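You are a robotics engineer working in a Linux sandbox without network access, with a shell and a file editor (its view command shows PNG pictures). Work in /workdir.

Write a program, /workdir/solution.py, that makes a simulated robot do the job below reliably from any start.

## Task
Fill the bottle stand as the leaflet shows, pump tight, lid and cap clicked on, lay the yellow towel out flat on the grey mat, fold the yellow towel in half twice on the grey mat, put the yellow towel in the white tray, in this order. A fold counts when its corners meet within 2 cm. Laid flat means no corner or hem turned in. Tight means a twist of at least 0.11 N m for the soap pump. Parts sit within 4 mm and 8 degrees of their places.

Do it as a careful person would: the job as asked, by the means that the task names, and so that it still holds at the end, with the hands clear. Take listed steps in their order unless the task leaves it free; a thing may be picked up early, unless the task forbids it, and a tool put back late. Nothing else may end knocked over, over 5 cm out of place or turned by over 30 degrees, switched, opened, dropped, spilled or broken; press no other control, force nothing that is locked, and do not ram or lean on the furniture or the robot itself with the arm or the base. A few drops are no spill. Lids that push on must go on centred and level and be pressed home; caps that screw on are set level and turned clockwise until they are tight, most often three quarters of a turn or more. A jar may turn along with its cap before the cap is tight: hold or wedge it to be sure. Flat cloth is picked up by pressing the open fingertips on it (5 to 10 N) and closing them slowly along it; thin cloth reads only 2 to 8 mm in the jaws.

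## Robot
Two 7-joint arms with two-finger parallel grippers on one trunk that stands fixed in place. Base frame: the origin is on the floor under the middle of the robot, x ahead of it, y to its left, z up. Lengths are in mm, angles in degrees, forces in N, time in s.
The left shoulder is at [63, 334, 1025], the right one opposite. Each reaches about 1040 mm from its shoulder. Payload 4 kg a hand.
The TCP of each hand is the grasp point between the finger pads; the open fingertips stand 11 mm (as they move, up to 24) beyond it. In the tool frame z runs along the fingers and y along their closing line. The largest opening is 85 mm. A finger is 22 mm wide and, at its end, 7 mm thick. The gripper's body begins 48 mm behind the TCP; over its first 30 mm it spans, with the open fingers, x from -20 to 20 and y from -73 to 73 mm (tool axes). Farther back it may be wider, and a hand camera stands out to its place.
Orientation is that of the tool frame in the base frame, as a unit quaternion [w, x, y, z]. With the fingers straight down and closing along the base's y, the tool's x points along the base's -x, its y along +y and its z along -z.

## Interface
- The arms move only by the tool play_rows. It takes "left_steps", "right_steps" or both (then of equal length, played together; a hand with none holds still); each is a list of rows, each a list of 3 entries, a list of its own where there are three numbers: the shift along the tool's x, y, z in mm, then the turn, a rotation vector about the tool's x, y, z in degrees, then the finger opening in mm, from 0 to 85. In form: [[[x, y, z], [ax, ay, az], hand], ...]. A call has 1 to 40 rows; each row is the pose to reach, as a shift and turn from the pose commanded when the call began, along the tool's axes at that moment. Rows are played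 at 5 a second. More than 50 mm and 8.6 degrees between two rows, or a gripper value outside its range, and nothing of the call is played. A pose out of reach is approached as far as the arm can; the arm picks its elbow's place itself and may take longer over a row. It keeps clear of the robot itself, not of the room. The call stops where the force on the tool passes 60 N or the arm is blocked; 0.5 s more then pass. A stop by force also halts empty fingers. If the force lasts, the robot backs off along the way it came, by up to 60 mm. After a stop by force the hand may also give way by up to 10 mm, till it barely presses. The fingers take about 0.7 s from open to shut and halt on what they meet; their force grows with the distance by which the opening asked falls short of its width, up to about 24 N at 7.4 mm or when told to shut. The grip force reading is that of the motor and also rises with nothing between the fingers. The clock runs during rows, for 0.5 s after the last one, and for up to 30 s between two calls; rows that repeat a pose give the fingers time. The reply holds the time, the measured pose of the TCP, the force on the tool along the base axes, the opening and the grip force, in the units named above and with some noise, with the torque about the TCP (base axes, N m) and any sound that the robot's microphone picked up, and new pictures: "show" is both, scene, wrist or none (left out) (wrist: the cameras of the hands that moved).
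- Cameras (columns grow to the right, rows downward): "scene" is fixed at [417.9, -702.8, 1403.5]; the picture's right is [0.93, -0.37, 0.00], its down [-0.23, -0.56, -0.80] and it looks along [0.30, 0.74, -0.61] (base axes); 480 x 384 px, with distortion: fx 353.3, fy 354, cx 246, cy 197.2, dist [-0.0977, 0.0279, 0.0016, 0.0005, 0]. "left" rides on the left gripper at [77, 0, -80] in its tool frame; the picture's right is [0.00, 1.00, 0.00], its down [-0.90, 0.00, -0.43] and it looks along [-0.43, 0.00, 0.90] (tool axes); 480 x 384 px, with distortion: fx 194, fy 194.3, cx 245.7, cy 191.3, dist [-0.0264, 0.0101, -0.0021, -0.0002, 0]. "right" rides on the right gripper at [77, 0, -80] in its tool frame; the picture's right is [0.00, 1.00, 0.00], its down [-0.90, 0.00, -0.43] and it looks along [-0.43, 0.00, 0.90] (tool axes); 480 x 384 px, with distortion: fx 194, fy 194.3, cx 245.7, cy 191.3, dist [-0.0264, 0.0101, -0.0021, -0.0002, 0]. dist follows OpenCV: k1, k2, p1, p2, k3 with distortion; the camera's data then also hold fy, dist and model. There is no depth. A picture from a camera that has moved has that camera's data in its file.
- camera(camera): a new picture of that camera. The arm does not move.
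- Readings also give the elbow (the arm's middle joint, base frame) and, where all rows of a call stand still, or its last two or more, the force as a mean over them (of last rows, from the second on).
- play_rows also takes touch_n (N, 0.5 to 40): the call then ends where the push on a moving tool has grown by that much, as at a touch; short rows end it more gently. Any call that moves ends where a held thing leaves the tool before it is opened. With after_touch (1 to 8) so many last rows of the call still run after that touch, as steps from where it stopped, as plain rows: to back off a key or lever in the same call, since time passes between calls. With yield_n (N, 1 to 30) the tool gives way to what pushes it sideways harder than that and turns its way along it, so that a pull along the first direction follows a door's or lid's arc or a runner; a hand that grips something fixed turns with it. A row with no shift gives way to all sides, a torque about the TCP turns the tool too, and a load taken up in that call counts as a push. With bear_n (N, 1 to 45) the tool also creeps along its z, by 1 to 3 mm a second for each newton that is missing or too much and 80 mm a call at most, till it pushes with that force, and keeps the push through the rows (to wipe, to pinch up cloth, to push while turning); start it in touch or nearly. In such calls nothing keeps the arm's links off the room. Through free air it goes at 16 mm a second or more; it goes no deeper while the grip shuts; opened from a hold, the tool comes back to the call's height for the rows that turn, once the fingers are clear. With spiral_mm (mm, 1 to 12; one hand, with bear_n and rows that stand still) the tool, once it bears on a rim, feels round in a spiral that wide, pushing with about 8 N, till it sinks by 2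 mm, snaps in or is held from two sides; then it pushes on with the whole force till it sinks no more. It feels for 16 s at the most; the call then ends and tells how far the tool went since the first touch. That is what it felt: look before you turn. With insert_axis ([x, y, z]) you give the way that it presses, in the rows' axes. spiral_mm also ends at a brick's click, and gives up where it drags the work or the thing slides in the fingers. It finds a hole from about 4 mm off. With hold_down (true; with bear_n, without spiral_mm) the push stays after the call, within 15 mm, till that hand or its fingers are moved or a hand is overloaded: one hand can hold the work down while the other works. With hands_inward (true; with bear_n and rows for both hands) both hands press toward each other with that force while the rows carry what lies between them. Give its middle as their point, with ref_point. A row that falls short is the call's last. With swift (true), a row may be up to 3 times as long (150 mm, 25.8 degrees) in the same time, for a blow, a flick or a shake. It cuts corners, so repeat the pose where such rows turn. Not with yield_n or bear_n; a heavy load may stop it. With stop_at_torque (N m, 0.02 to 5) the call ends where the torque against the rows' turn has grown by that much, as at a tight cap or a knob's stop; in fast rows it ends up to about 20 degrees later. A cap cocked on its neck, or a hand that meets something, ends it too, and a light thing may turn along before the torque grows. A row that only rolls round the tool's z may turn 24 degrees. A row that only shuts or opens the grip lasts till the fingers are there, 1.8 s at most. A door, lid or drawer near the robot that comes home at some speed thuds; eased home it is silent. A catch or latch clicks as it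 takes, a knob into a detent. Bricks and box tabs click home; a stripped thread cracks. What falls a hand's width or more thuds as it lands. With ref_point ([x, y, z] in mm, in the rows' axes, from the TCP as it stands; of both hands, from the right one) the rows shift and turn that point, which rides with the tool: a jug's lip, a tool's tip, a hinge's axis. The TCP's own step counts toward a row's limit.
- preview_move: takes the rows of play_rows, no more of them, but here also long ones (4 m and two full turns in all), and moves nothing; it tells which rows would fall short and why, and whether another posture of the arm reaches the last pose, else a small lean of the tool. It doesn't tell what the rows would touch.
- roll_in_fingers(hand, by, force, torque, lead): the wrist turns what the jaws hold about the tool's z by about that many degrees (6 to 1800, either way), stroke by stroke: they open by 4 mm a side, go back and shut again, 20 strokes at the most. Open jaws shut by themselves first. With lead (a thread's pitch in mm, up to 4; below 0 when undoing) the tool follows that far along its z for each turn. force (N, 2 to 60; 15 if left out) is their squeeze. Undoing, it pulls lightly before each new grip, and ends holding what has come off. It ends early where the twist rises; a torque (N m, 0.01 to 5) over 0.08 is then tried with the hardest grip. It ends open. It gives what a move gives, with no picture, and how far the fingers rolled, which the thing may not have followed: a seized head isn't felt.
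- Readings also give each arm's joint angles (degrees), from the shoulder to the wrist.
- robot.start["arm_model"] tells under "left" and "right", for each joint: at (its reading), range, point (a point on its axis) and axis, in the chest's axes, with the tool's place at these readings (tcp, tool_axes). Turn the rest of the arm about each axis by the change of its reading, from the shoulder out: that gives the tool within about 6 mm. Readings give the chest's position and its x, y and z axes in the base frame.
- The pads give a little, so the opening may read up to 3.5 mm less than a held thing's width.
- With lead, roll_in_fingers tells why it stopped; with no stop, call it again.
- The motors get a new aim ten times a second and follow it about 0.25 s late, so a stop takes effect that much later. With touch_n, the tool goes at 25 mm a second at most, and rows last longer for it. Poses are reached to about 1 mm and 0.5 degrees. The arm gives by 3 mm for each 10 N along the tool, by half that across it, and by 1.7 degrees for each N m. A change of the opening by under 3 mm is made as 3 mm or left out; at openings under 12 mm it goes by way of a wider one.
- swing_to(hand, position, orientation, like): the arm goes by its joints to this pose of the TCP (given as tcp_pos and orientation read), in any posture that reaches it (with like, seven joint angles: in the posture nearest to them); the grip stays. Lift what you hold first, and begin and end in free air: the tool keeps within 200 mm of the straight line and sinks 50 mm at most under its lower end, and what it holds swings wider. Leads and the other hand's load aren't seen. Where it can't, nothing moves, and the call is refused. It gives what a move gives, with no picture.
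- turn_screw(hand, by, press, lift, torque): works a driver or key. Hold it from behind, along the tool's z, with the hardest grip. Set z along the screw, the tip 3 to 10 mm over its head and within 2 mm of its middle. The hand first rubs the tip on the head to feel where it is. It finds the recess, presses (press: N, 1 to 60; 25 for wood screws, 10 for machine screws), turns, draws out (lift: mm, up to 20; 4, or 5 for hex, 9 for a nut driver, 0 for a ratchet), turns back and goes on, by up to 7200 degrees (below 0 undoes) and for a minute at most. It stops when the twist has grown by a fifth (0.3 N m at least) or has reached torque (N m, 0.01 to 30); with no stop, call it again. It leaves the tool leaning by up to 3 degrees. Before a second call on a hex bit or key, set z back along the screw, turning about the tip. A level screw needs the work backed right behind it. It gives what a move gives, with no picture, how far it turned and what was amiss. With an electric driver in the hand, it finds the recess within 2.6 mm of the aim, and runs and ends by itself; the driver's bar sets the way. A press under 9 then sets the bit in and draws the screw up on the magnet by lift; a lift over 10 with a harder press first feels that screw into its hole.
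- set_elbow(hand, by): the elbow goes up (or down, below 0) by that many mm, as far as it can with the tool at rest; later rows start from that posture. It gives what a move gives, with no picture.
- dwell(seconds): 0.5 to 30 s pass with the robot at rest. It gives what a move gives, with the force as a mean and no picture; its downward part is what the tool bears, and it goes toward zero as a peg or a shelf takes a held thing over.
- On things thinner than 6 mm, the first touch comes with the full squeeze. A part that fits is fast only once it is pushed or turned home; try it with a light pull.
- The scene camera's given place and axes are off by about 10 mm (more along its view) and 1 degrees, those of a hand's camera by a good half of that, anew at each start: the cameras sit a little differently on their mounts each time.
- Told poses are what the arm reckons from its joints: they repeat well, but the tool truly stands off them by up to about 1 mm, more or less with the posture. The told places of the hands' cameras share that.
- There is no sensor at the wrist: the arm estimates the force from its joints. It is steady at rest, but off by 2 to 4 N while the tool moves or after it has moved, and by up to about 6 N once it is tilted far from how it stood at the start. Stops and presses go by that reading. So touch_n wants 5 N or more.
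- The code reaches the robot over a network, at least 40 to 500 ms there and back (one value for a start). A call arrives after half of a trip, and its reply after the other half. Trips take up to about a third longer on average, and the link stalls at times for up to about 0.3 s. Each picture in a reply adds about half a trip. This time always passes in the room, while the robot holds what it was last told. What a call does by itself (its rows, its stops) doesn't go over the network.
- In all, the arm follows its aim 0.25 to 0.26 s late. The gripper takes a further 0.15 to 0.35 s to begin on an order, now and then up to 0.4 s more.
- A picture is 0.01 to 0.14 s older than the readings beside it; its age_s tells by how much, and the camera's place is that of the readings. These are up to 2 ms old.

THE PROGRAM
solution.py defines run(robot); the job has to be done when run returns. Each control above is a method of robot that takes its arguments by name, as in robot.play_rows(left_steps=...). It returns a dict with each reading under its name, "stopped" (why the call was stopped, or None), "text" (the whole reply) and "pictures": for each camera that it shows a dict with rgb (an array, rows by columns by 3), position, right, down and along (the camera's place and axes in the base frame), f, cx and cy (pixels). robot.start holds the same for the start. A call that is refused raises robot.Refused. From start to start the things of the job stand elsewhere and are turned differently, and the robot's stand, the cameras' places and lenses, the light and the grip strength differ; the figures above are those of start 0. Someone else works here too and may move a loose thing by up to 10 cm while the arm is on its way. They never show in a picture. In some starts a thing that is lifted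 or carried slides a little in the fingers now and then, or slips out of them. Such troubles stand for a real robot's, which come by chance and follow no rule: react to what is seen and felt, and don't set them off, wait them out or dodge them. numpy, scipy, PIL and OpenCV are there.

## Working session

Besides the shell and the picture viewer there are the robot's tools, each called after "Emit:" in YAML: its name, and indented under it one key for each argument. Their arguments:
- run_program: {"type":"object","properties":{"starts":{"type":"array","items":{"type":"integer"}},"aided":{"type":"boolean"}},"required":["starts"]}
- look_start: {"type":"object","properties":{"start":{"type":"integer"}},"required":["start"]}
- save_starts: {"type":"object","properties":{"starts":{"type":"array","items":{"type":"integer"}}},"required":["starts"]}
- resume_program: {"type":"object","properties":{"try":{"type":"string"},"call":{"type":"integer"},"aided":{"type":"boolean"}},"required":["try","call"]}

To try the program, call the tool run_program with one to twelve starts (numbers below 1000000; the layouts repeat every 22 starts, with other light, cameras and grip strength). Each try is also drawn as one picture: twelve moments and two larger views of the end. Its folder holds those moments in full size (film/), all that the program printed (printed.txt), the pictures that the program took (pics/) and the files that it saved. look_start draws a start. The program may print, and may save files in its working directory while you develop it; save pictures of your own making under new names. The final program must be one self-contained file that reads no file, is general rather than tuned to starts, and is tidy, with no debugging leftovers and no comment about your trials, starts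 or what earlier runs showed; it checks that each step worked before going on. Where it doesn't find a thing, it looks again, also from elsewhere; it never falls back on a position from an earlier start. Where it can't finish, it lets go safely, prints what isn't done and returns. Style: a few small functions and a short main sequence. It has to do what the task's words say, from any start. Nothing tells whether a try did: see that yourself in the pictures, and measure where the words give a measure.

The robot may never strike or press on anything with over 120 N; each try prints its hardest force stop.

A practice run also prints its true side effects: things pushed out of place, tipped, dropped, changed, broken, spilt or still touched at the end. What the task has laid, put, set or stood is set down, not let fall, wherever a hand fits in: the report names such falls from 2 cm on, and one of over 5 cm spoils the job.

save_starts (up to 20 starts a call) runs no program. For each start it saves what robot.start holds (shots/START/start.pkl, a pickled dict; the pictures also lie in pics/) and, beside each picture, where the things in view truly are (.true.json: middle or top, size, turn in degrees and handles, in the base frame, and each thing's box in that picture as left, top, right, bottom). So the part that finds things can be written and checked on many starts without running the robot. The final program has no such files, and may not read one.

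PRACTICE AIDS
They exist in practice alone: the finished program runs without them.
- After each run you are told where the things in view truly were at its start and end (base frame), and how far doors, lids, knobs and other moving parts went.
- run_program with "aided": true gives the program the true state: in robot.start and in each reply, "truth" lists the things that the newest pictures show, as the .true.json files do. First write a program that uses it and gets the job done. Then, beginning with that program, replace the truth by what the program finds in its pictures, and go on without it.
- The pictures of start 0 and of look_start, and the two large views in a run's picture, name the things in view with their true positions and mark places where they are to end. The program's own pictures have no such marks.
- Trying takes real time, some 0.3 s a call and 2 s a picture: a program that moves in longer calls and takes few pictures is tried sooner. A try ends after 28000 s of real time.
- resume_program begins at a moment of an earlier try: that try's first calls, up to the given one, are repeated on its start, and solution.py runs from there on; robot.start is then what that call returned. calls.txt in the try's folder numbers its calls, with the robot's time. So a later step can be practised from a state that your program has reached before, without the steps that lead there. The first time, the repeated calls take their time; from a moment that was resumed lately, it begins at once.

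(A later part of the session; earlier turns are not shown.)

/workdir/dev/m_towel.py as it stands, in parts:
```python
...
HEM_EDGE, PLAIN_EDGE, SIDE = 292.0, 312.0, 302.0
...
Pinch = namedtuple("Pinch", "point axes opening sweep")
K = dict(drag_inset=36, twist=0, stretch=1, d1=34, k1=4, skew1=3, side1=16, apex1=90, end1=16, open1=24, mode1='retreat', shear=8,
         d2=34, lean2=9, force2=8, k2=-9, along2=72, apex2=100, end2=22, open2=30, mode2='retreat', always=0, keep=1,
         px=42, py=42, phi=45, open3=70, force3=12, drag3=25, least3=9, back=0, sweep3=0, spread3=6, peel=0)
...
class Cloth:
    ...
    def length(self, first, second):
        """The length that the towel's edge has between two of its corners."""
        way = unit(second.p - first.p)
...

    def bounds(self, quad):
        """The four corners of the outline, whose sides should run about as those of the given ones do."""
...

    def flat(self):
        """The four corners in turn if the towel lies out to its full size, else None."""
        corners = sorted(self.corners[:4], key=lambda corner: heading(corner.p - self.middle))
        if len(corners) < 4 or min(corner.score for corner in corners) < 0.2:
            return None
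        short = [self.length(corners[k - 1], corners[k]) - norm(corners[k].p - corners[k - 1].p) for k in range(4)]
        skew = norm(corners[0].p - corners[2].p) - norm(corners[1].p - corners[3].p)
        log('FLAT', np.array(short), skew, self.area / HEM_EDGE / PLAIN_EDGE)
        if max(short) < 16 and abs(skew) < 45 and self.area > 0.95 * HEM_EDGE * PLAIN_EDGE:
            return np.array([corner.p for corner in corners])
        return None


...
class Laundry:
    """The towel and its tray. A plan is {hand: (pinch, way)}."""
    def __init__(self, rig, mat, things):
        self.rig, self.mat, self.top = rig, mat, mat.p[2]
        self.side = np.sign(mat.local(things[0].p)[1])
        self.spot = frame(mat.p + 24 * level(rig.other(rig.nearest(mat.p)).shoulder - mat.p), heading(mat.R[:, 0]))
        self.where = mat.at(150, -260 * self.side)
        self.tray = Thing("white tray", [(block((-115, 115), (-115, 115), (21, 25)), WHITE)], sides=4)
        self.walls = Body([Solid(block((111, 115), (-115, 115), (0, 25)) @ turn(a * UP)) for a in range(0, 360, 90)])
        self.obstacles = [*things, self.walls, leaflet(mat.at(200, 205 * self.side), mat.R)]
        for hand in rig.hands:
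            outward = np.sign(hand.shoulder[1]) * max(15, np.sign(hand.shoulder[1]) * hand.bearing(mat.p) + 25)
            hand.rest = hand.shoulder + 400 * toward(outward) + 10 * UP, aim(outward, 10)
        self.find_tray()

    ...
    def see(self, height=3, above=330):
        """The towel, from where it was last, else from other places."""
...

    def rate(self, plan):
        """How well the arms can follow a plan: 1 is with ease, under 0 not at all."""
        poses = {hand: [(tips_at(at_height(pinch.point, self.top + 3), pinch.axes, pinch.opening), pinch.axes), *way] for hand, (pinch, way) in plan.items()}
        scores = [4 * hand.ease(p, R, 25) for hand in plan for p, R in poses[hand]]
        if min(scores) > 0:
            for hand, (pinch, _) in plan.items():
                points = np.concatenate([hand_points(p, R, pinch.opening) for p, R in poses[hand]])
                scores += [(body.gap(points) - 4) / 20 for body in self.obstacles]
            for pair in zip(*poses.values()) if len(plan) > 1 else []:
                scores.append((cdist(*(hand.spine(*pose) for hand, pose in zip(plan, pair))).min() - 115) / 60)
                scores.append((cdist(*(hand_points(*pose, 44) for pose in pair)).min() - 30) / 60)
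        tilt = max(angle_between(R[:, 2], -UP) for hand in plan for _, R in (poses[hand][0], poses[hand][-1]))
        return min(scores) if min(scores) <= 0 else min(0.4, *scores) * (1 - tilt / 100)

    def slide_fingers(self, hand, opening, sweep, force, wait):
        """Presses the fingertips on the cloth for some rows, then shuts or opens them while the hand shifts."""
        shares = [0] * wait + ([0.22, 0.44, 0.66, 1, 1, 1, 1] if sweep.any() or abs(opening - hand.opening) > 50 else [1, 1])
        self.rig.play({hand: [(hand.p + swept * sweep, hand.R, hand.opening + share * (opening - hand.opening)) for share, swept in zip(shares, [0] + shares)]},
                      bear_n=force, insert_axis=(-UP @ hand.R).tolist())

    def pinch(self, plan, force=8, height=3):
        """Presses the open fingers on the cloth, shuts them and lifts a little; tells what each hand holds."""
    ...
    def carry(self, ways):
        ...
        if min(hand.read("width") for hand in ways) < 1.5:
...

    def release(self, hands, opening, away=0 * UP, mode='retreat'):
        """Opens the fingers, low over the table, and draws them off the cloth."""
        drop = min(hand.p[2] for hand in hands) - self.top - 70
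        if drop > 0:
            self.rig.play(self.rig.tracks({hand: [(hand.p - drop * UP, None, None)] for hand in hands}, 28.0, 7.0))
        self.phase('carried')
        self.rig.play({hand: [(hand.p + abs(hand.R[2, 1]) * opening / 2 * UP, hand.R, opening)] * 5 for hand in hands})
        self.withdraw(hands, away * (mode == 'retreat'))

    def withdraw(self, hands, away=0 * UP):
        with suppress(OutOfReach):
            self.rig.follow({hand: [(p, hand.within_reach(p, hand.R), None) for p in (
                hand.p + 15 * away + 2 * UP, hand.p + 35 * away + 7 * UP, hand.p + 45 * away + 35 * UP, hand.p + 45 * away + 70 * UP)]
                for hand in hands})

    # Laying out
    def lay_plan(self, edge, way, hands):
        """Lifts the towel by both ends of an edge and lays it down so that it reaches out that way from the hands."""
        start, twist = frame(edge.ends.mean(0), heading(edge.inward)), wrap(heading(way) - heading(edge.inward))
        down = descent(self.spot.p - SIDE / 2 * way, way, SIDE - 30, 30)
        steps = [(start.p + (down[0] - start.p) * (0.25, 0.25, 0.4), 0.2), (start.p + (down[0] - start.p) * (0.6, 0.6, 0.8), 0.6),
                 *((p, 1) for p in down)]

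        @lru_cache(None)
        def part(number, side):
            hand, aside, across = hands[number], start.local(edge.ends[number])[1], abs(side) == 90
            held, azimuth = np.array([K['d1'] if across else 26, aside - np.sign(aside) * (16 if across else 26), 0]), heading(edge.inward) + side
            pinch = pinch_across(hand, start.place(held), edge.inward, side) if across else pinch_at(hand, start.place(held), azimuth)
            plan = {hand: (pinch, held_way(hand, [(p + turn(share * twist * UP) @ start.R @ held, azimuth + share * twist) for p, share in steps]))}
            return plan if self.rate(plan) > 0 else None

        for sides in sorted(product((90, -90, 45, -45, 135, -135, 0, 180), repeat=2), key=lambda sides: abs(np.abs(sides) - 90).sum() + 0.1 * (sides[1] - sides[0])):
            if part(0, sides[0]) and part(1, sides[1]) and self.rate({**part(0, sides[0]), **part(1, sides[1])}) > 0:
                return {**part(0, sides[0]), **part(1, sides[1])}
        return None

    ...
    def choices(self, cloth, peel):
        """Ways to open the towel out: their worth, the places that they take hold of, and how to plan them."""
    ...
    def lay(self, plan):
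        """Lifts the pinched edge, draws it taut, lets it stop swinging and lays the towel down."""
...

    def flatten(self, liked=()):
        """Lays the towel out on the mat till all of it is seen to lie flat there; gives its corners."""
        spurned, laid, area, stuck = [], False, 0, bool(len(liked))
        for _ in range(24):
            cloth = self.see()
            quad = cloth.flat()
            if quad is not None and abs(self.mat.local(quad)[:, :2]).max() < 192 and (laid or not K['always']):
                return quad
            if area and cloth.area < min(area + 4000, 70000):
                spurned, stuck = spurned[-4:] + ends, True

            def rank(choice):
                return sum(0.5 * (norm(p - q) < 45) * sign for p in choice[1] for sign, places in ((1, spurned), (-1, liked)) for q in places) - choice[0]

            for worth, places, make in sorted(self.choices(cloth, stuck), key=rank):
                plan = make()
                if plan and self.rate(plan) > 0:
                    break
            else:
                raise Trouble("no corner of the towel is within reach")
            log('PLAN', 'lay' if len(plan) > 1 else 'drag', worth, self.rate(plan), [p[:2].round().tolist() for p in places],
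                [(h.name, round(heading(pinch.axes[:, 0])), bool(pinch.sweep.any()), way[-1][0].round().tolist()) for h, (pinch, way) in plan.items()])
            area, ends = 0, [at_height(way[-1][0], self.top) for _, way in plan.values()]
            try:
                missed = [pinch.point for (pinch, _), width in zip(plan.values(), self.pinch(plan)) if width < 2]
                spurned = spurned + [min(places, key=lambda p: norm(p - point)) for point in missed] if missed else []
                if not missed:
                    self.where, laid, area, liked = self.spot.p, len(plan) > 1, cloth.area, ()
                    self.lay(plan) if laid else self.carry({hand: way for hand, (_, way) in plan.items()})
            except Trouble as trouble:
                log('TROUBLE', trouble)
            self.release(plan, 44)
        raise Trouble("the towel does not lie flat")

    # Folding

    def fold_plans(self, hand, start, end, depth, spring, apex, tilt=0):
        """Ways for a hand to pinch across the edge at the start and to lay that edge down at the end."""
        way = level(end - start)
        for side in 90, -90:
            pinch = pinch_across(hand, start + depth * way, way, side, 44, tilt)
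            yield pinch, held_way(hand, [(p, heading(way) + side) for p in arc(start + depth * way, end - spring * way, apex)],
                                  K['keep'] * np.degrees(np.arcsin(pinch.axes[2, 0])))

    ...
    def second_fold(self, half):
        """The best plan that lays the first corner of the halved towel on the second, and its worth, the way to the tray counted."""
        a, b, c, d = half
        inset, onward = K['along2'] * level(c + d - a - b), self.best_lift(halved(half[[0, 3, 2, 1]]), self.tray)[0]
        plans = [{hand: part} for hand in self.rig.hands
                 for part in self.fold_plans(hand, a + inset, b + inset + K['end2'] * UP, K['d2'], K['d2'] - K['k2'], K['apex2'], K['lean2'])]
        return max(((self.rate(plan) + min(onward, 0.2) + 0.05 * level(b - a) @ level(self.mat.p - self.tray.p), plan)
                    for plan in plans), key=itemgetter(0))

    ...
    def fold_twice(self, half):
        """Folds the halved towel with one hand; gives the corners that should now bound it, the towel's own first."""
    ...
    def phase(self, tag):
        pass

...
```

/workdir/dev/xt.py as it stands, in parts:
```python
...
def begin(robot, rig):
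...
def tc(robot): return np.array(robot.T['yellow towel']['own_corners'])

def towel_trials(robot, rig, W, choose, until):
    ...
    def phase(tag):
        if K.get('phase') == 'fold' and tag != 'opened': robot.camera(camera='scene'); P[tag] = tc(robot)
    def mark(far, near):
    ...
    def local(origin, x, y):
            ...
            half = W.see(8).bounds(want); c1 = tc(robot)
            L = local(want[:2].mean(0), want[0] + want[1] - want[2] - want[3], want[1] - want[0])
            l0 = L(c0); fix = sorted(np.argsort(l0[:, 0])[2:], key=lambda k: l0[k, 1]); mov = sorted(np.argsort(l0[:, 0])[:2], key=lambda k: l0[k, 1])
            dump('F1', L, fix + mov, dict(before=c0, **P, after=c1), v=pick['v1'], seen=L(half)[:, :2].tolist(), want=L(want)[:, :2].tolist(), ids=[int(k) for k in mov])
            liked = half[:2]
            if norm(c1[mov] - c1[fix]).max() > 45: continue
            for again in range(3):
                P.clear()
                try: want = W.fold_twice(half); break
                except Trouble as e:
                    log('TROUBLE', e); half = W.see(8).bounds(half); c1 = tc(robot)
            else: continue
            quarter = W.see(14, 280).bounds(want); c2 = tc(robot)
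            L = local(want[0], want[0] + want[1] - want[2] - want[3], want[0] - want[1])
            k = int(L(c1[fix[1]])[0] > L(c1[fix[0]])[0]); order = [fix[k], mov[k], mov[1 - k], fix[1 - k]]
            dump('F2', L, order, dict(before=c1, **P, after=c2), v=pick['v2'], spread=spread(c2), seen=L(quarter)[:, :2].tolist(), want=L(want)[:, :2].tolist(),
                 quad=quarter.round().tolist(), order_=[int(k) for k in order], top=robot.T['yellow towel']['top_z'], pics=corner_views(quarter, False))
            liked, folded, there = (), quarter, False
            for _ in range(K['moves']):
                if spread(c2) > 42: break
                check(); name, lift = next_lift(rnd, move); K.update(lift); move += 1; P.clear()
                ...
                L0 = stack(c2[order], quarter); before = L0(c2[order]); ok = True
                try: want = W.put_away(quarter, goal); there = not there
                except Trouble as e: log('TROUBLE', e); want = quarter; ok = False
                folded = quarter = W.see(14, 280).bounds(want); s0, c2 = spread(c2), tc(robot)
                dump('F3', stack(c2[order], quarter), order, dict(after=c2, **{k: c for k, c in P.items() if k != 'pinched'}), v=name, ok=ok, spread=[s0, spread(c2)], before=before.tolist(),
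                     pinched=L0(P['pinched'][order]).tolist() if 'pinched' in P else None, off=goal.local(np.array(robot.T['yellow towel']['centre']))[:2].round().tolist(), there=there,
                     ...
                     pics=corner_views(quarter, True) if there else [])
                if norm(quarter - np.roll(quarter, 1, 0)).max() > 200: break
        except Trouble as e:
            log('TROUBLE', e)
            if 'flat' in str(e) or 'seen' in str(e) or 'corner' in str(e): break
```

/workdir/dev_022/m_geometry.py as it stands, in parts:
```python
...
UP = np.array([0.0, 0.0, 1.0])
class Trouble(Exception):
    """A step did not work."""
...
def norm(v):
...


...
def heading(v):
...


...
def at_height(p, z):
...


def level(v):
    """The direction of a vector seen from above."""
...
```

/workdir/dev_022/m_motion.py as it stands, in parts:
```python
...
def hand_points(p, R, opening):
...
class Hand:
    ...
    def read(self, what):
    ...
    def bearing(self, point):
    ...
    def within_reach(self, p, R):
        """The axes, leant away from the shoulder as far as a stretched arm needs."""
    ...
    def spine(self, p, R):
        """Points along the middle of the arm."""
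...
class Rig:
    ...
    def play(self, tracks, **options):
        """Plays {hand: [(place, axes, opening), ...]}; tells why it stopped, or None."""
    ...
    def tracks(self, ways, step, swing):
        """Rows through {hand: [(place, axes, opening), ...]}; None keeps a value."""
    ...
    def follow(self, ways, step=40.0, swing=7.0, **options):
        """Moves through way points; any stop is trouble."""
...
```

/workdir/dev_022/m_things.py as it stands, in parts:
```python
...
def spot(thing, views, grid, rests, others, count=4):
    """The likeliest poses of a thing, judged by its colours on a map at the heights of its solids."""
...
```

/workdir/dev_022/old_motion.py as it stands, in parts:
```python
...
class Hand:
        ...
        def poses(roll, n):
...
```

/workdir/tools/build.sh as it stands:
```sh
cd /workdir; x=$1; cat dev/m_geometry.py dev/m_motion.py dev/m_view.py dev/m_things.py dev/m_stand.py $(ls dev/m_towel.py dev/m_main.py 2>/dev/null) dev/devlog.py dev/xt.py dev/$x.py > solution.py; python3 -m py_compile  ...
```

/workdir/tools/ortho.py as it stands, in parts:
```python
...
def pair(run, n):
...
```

View /workdir/viz/a.png

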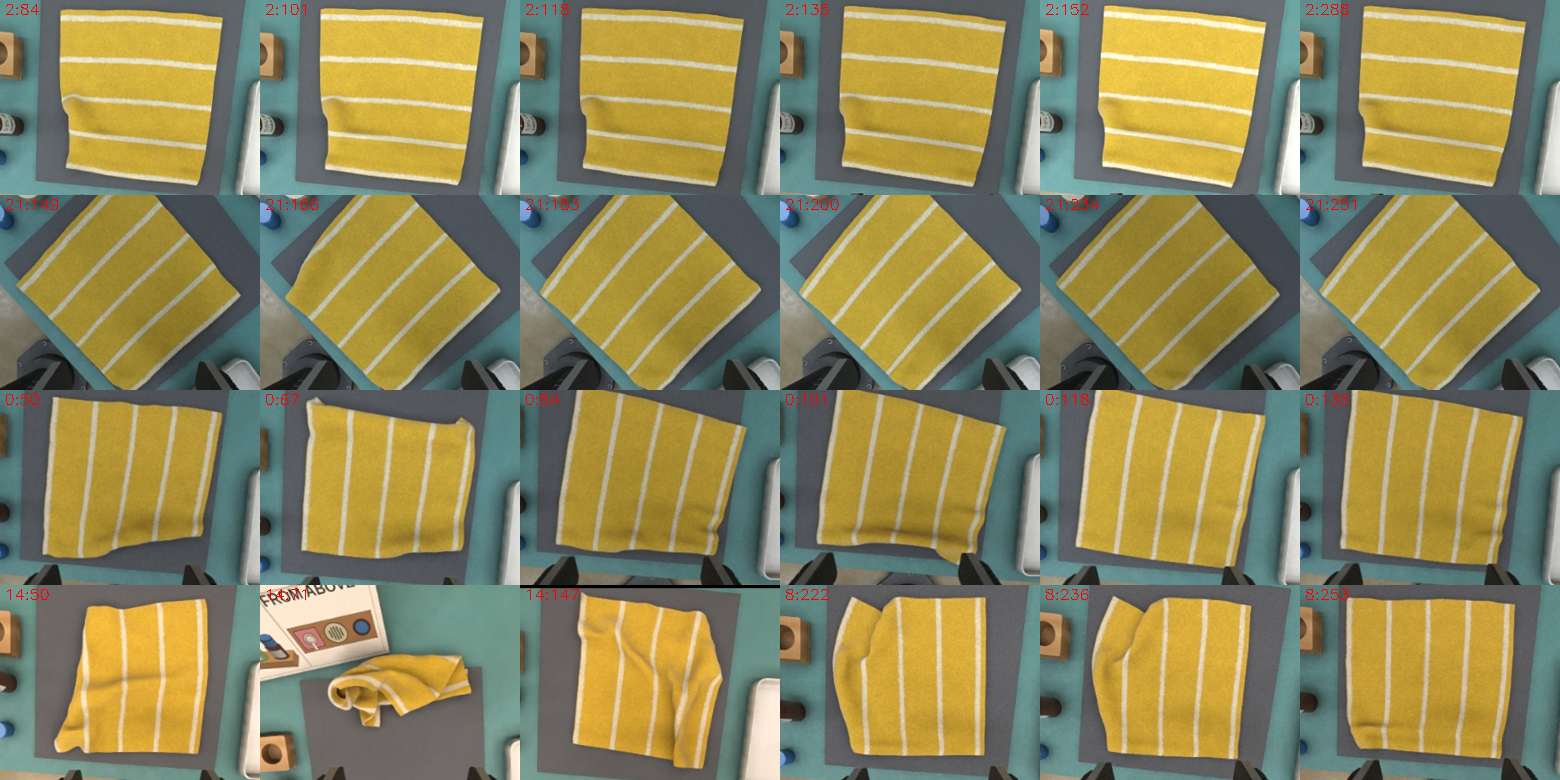

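```bash
cd /workdir && cp -r dev dev_025
python3 - <<'E'
import re
p='dev/m_towel.py'; s=open(p).read()
def rep(a,b,n=1):
    global s
    assert s.count(a)>=1,a
    s=s.replace(a,b) if n==0 else s.replace(a,b,n)
rep("d1=34, k1=4, skew1=3,","lag=0, d1=34, k1=2, skew1=0,")
rep("d2=34, lean2=9,","d2=56, w2=44, lean2=0,")
rep("mat.p + 24 * level(","mat.p + 18 * level(")
rep("max(15, np.sign(hand.shoulder[1]) * hand.bearing(mat.p) + 25)","max(35, np.sign(hand.shoulder[1]) * hand.bearing(mat.p) + 25)")
rep("""    def flat(self):
        \"\"\"The four corners in turn if the towel lies out to its full size, else None.\"\"\"
        corners = sorted(self.corners[:4], key=lambda corner: heading(corner.p - self.middle))
        if len(corners) < 4 or min(corner.score for corner in corners) < 0.2:
            return None
        short = [self.length(corners[k - 1], corners[k]) - norm(corners[k].p - corners[k - 1].p) for k in range(4)]
        skew = norm(corners[0].p - corners[2].p) - norm(corners[1].p - corners[3].p)
        log('FLAT', np.array(short), skew, self.area / HEM_EDGE / PLAIN_EDGE)
        if max(short) < 16 and abs(skew) < 45 and self.area > 0.95 * HEM_EDGE * PLAIN_EDGE:
            return np.array([corner.p for corner in corners])
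        return None
""","""    def sides(self):
        \"\"\"The four corners in turn and what each side lacks of its length, if the towel shows four and nearly all its area.\"\"\"
        corners = sorted(self.corners[:4], key=lambda corner: heading(corner.p - self.middle))
        if len(corners) < 4 or min(corner.score for corner in corners) < 0.2 or self.area < 0.95 * HEM_EDGE * PLAIN_EDGE:
            return None, None
        short = [self.length(corners[k - 1], corners[k]) - norm(corners[k].p - corners[k - 1].p) for k in range(4)]
        log('FLAT', np.array(short), norm(corners[0].p - corners[2].p) - norm(corners[1].p - corners[3].p), self.area / HEM_EDGE / PLAIN_EDGE)
        return np.array([corner.p for corner in corners]), np.array(short)
""")
rep("""            for pair in zip(*poses.values()) if len(plan) > 1 else []:
                scores.append((cdist(*(hand.spine(*pose) for hand, pose in zip(plan, pair))).min() - 115) / 60)
                scores.append((cdist(*(hand_points(*pose, 44) for pose in pair)).min() - 30) / 60)
""","""            for pair in zip(*(poses.get(hand, repeat(hand.rest)) for hand in self.rig.hands)):
                scores.append((cdist(*(hand.spine(*pose) for hand, pose in zip(self.rig.hands, pair))).min() - 120) / 60)
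                scores += [(cdist(*(hand_points(*pose, 44) for pose in pair)).min() - 30) / 60] if norm(pair[0][0] - pair[1][0]) < 400 else []
""")
rep("""        self.rig.play({hand: [(hand.p + swept * sweep, hand.R, hand.opening + share * (opening - hand.opening)) for share, swept in zip(shares, [0] + shares)]},""",
    """        swept = np.interp(np.arange(len(shares)) - K['lag'], np.arange(len(shares)), shares)
        self.rig.play({hand: [(hand.p + swept * sweep, hand.R, hand.opening + share * (opening - hand.opening)) for share, swept in zip(shares, swept)]},""")
rep("""        self.rig.play({hand: [(hand.p + abs(hand.R[2, 1]) * opening / 2 * UP, hand.R, opening)] * 5 for hand in hands})
""","""        self.rig.play({hand: [(hand.p + abs(hand.R[2, 1]) * opening / 2 * UP, hand.R, opening)] * 5 for hand in hands})
        self.phase('opened')
""")
rep("""        with suppress(OutOfReach):
            self.rig.follow({hand: [(p, hand.within_reach(p, hand.R), None) for p in (
                hand.p + 15 * away + 2 * UP, hand.p + 35 * away + 7 * UP, hand.p + 45 * away + 35 * UP, hand.p + 45 * away + 70 * UP)]
                for hand in hands})
""","""        self.rig.play(self.rig.tracks({hand: [(p, hand.within_reach(p, hand.R), None) for p in (
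            hand.p + 15 * away + 2 * UP, hand.p + 35 * away + 7 * UP, hand.p + 45 * away + 35 * UP, hand.p + 45 * away + 70 * UP)]
            for hand in hands}, 40.0, 7.0))
""")
a=s.index("    def flatten(self"); b=s.index("    # Folding")
s=s[:a]+'''    def flatten(self, liked=()):
        """Lays the towel out on the mat till all of it is seen to lie flat there; gives its corners."""
        spurned, area, stuck = [], 0, bool(len(liked))
        for attempt in range(24):
            cloth = self.see()
            quad, short = cloth.sides()
            if quad is not None:
                skew = norm(quad[0] - quad[2]) - norm(quad[1] - quad[3])
                if short.max() < 15 + attempt / 2 and abs(skew) < 45 and abs(self.mat.local(quad)[:, :2]).max() < 193 + attempt:
                    return quad
                liked = quad[[short.argmax() - 1, short.argmax()]] if short.max() > 15 and area > 0.94 * cloth.area else ()
            if area and cloth.area < area + 3000:
                spurned, stuck = spurned[-4:] + ends, stuck or cloth.area < 70000
            elif area:
                spurned = []

            def rank(choice):
                return sum(worth * (norm(p - q) < 45) for p in choice[1] for worth, places in ((0.3, spurned), (-0.5, liked)) for q in places) - choice[0]

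            for worth, places, make in sorted(self.choices(cloth, stuck and cloth.area < 70000), key=rank):
                plan = make()
                if plan and self.rate(plan) > 0.03:
                    break
            else:
                raise Trouble("no corner of the towel is within reach")
            log('PLAN', 'lay' if len(plan) > 1 else 'drag', worth, self.rate(plan), [p[:2].round().tolist() for p in places],
                [(h.name, round(heading(pinch.axes[:, 0])), bool(pinch.sweep.any()), way[-1][0].round().tolist()) for h, (pinch, way) in plan.items()])
            area, liked, ends = 0, (), [at_height(way[-1][0], self.top) for _, way in plan.values()]
            try:
                if self.pinch(plan).min() < 2:
                    raise Trouble("the fingers missed the towel")
                self.where = self.spot.p
                self.lay(plan) if len(plan) > 1 else self.carry({hand: way for hand, (_, way) in plan.items()})
                area = cloth.area
            except Trouble as trouble:
                log('TROUBLE', trouble)
                spurned = spurned[-8:] + [*places, *places]
            self.release(plan, 44)
        raise Trouble("the towel does not lie flat")

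'''+s[b:]
rep("def fold_plans(self, hand, start, end, depth, spring, apex, tilt=0):","def fold_plans(self, hand, start, end, depth, spring, apex, tilt=0, opening=44):")
rep("way, side, 44, tilt)","way, side, opening, tilt)")
rep("K['apex2'], K['lean2'])]","K['apex2'], K['lean2'], K['w2'])]")
rep(" + min(onward, 0.2) + 0.05 * level(b - a) @ level(self.mat.p - self.tray.p), plan)"," + min(onward, 0.15), plan)")
rep("if part(0, sides[0]) and part(1, sides[1]) and self.rate({**part(0, sides[0]), **part(1, sides[1])}) > 0:","if part(0, sides[0]) and part(1, sides[1]) and self.rate({**part(0, sides[0]), **part(1, sides[1])}) > 0.03:")
rep("return plan if self.rate(plan) > 0 else None","return plan if self.rate(plan, False) > 0.03 else None")
rep("def rate(self, plan):","def rate(self, plan, apart=True):")
rep("for pair in zip(*(poses.get(hand, repeat(hand.rest)) for hand in self.rig.hands)):","for pair in zip(*(poses.get(hand, repeat(hand.rest)) for hand in self.rig.hands)) if apart else []:")
open(p,'w').write(s)
p='dev/xt.py'; s=open(p).read()
rep("""        if K.get('phase') == 'fold' and tag != 'opened': robot.camera(camera='scene'); P[tag] = tc(robot)""",
"""        if K.get('phase') == 'fold' and (tag != 'opened' or K.get('second')):
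            robot.camera(camera=min(rig.hands, key=lambda h: h.p[2]).name); P[tag] = tc(robot); log('PHASE', tag, robot.n)""")
rep("""                try: want = W.fold_twice(half); break""","""                K['second'] = 1
                try: want = W.fold_twice(half); break""")
rep("""            quarter = W.see(14, 280).bounds(want); c2 = tc(robot)""","""            K['second'] = 0; quarter = W.see(14, 280).bounds(want); c2 = tc(robot)""")
rep("""                if norm(quarter - np.roll(quarter, 1, 0)).max() > 200: break
""","""                if norm(quarter - np.roll(quarter, 1, 0)).max() > 200: break
            if K.get('once'): return
""")
open(p,'w').write(s)
E
head -30 dev/m_geometry.py; cat > dev/x15.py <<'E'

V1 = dict(A=dict(lag=0), B=dict(lag=0.5))
V2 = dict(P=dict(d2=56, w2=44, end2=32, open2=30, mode2='retreat', along2=64, k2=-4),
          Q=dict(d2=66, w2=50, end2=26, open2=34, mode2='retreat', along2=64, k2=-4),
          R=dict(d2=54, w2=44, end2=30, open2=50, mode2='up', along2=64, k2=0))
LIFTS = dict(C=(50, 50, 45, 85), D=(58, 58, 45, 85))
TOWELS = (3, 10, 13, 18, 21, 5, 8, 16, 25, 32, 35, 54)
def choose(r, trial):
    k = TOWELS.index(START) + trial; a, b = 'AB'[k % 2], 'PQR'[k % 3]
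    return {**V1[a], **V2[b], 'v1': a, 'v2': b, 'moves': 3, 'once': 1}
def next_lift(r, move):
    k = TOWELS.index(START) + 5 * move; name, back, sweep = 'CD'[k % 2], k // 2 % 2, k // 4 % 2
    return f'{name}{back}{sweep}', dict(zip(('px', 'py', 'phi', 'open3'), LIFTS[name]), back=14 * back, sweep3=sweep, force3=12, spread3=8)

def job(robot, rig):
    mat, B = begin(robot, rig)
    towel_trials(robot, rig, Laundry(rig, mat, [B.stand]), choose, 310)
E
cat tools/plantest.py
```

```text
from collections import namedtuple
from contextlib import suppress
from functools import lru_cache, partial
from itertools import product
from operator import itemgetter

import cv2
import numpy as np
from scipy import ndimage
from scipy.optimize import least_squares
from scipy.spatial import ConvexHull
from scipy.spatial.distance import cdist
from scipy.spatial.transform import Rotation

UP = np.array([0.0, 0.0, 1.0])


class Trouble(Exception):
    """A step did not work."""


class OutOfReach(Trouble):
    """An arm fell short of a pose."""


# ---------------------------------------------------------------- geometry

def norm(v):
    return np.linalg.norm(v, axis=-1)

import sys,time,types; sys.path.insert(0,'/workdir/tools')
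from ortho import *
ns['log']=lambda *a: print('   ',*a) if a[0][:4]=='PLAN' else None; globals().update(ns)
class Stop(Exception): pass
def setup(n):
    s,T=shot(n); rig=Rig(types.SimpleNamespace(start=s))
    mat=frame(T['grey mat']['top'],T['grey mat']['yaw']+90)
    things=make_things(); stand,soap,jar,gargle,cap,lid,pump,holder=things
    stand.p=at_height(mat.at(45,323),740); stand.R=mat.R
    for t,o in ((soap,(0,65,6)),(jar,(0,-2.5,6)),(gargle,(0,-69,6)),(cap,(0,-69,74)),(pump,(0,65,95))): t.p=stand.place(np.array(o,float)); t.R=mat.R
    Laundry.find_tray=lambda s: None; W=Laundry(rig,mat,[stand,soap,jar,gargle,cap,pump]); W.walls.p=W.tray.p=at_height(T['white tray']['top'],740); W.walls.R=W.tray.R=turn(T['white tray']['yaw']*UP)
    return W,T
def stop(plan): raise Stop
if __name__=='__main__':
  for n in (0,5,18,2):
    W,T=setup(n); print('START',n,W.tray.p,T['white tray']['yaw'])
    quad=np.array([W.spot.at(a*146,b*156,3) for a,b in ((-1,-1),(1,-1),(1,1),(-1,1))])
    W.pinch=lambda plan,*a: np.array([19.]); W.release=W.withdraw=W.slide_fingers=lambda *a: None; W.rig.play=lambda *a,**k: None
    W.carry=lambda ways: print('      ',[(h.name,w[-1][0].round().tolist(),round(angle_between(w[-1][1][:,2],-UP))) for h,w in ways.items()])
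    W.close_corner=lambda h,c,z=3: c; W.stow=lambda *a: None
    t0=time.time(); half=W.fold_once(quad); qu=W.fold_twice(half); print('    %.1f s'%(time.time()-t0), qu[:,:2].round().tolist())
    W.unfold(qu)
    for K['phi'],K['sweep3'],K['back'] in (45,0,0),(45,1,14),(0,1,14): q2=W.put_away(qu,W.tray)
    W.put_away(q2,frame(W.mat.at(-20,-20),heading(W.mat.R[:,0]))); W.unfold(q2)
```

```bash
cd /workdir && sed -i 's/^from itertools import product$/from itertools import product, repeat/' dev/m_geometry.py && sh tools/build.sh x15 && sed -i "s/for K\['phi'\],K\['sweep3'\],K\['back'\] in (45,0,0),(45,1,14),(0,1,14)/K.update(px=54,py=54,open3=85)\n    for K['phi'],K['sweep3'],K['back'] in (45,0,0),(45,1,14)/" tools/plantest.py && python3 tools/plantest.py 2>&1 | cut -c1-170
```

```text
1843 solution.py
START 0 [ 632. -280.  740.] -87.0
    PLAN fold 0.336 -1.5693548047489851 [('left', 88, 0, 8), ('right', 88, 0, 16)]
       [('left', [811.0, 212.0, 787.0], 8), ('right', [808.0, -62.0, 787.0], 16)]
    PLAN fold 0.3451643801072859 -90.0 [('left', 0, 4, 14)]
       [('left', [777.0, -9.0, 795.0], 14)]
    4.8 s [[846.0, -76.0], [700.0, -76.0], [700.0, 80.0], [846.0, 80.0]]
    PLAN unfold 0.35200000000000004 0.31200000000000006 ['right'] [[625.0, 225.0], [625.0, -65.0]]
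       [('right', [702.0, 189.0, 776.0], 22)]
    PLAN tray 0.33 0.336 right -135 16 3 [652.0, -303.0, 785.0]
       [('right', [652.0, -303.0, 785.0], 0)]
    PLAN tray 0.33 0.336 right -135 16 3 [626.0, -279.0, 785.0]
       [('right', [626.0, -279.0, 785.0], 0)]
    PLAN tray 0.37000000000000005 0.37600000000000006 right 48 0 -3 [692.0, 75.0, 786.0]
       [('right', [692.0, 75.0, 786.0], 6)]
    PLAN unfold 0.369 0.4 ['right'] [[555.0, 5.0], [845.0, 5.0]]
       [('right', [585.0, 80.0, 775.0], 0)]
START 5 [ 626. -435.  740.] -91.0
    PLAN fold 0.3360000000000001 1.5693548047489851 [('left', -88, 0, 16), ('right', 92, 0, 10)]
       [('left', [808.0, 42.0, 787.0], 16), ('right', [810.0, -232.0, 787.0], 10)]
    PLAN fold 0.34503787474435654 90.0 [('right', 0, 4, 14)]
       [('right', [777.0, -11.0, 795.0], 14)]
    3.8 s [[846.0, 56.0], [700.0, 56.0], [700.0, -100.0], [846.0, -100.0]]
    PLAN unfold 0.36000000000000004 0.32000000000000006 ['right'] [[625.0, -245.0], [625.0, 45.0]]
       [('right', [700.0, -215.0, 775.0], 0)]
    PLAN tray 0.15590608600874797 0.15790608600874798 left -45 20 2 [639.0, -401.0, 784.0]
       [('left', [639.0, -401.0, 784.0], 48)]
    PLAN tray 0.20600000000000002 0.20800000000000002 left -45 20 3 [614.0, -425.0, 784.0]
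       [('left', [614.0, -425.0, 784.0], 48)]
    PLAN tray 0.39419601060919063 0.4 right -42 0 -3 [689.0, -131.0, 785.0]
       [('right', [689.0, -131.0, 785.0], 0)]
    PLAN unfold 0.37096733156513484 0.4 ['right'] [[555.0, -25.0], [845.0, -25.0]]
       [('right', [585.0, -100.0, 775.0], 0)]
START 18 [ 182. -719.  740.] -138.0
    PLAN fold 0.0176488207568585 -136.46880071438582 [('left', -46, 12, 27), ('right', -46, 0, 0)]
       [('left', [307.0, -484.0, 789.0], 27), ('right', [490.0, -672.0, 787.0], 0)]
    PLAN fold 0.4 135.0 [('right', -135, 0, 0)]
       [('right', [374.0, -499.0, 793.0], 0)]
    4.3 s [[277.0, -504.0], [388.0, -394.0], [491.0, -497.0], [380.0, -607.0]]
    PLAN unfold 0.43800000000000006 0.36800000000000005 ['right'] [[540.0, -341.0], [335.0, -546.0]]
       [('right', [572.0, -416.0, 775.0], 0)]
    PLAN tray 0.37799999999999995 0.384 right 90 4 -3 [151.0, -721.0, 785.0]
       [('right', [151.0, -721.0, 785.0], 0)]
    PLAN tray 0.37799999999999995 0.384 right 90 4 -3 [187.0, -723.0, 785.0]
       [('right', [187.0, -723.0, 785.0], 0)]
    PLAN tray 0.394 0.4 right 87 0 3 [476.0, -517.0, 785.0]
       [('right', [476.0, -517.0, 785.0], 0)]
    PLAN unfold 0.455 0.384 ['right'] [[540.0, -341.0], [335.0, -546.0]]
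       [('right', [572.0, -416.0, 775.0], 0)]
START 2 [ 645. -245.  740.] -90.0
    PLAN fold 0.336 -1.5693548047489851 [('left', 88, 0, 10), ('right', 88, 0, 16)]
       [('left', [810.0, 212.0, 787.0], 10), ('right', [808.0, -62.0, 787.0], 16)]
    PLAN fold 0.3372039259591759 -90.0 [('left', 0, 4, 16)]
       [('left', [776.0, -8.0, 795.0], 16)]
    4.3 s [[846.0, -76.0], [700.0, -76.0], [700.0, 80.0], [846.0, 80.0]]
    PLAN unfold 0.35200000000000004 0.31200000000000006 ['right'] [[625.0, 225.0], [625.0, -65.0]]
       [('right', [702.0, 189.0, 776.0], 22)]
    PLAN tray 0.32000000000000006 0.32000000000000006 right -135 20 0 [664.0, -269.0, 785.0]
       [('right', [664.0, -269.0, 785.0], 0)]
    PLAN tray 0.32000000000000006 0.32000000000000006 right -135 20 0 [639.0, -244.0, 785.0]
       [('right', [639.0, -244.0, 785.0], 0)]
    PLAN tray 0.31307046733221816 0.31307046733221816 right 45 0 0 [692.0, 75.0, 786.0]
       [('right', [692.0, 75.0, 786.0], 6)]
    PLAN unfold 0.37 0.4 ['right'] [[555.0, 5.0], [845.0, 5.0]]
       [('right', [585.0, 80.0, 775.0], 0)]
```

```bash
cd /workdir && sed -i 's/min(onward, 0.15), plan)/min(onward, 0.3), plan)/' dev/m_towel.py && sh tools/build.sh x15 && python3 tools/plantest.py 2>&1 | grep -E "START|PLAN (fold|tray)" | cut -c1-120 | sed -n 7,11p
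```

```text
1843 solution.py
START 5 [ 626. -435.  740.] -91.0
    PLAN fold 0.32800000000000007 -1.5693548047489851 [('left', -92, 0, 18), ('right', 88, 0, 8)]
    PLAN fold 0.32000000000000006 -90.0 [('right', 0, 20, 20)]
    PLAN tray 0.36600000000000005 0.36800000000000005 right -135 8 -1 [645.0, -459.0, 785.0]
    PLAN tray 0.36600000000000005 0.36800000000000005 right -135 8 -1 [620.0, -434.0, 785.0]
```

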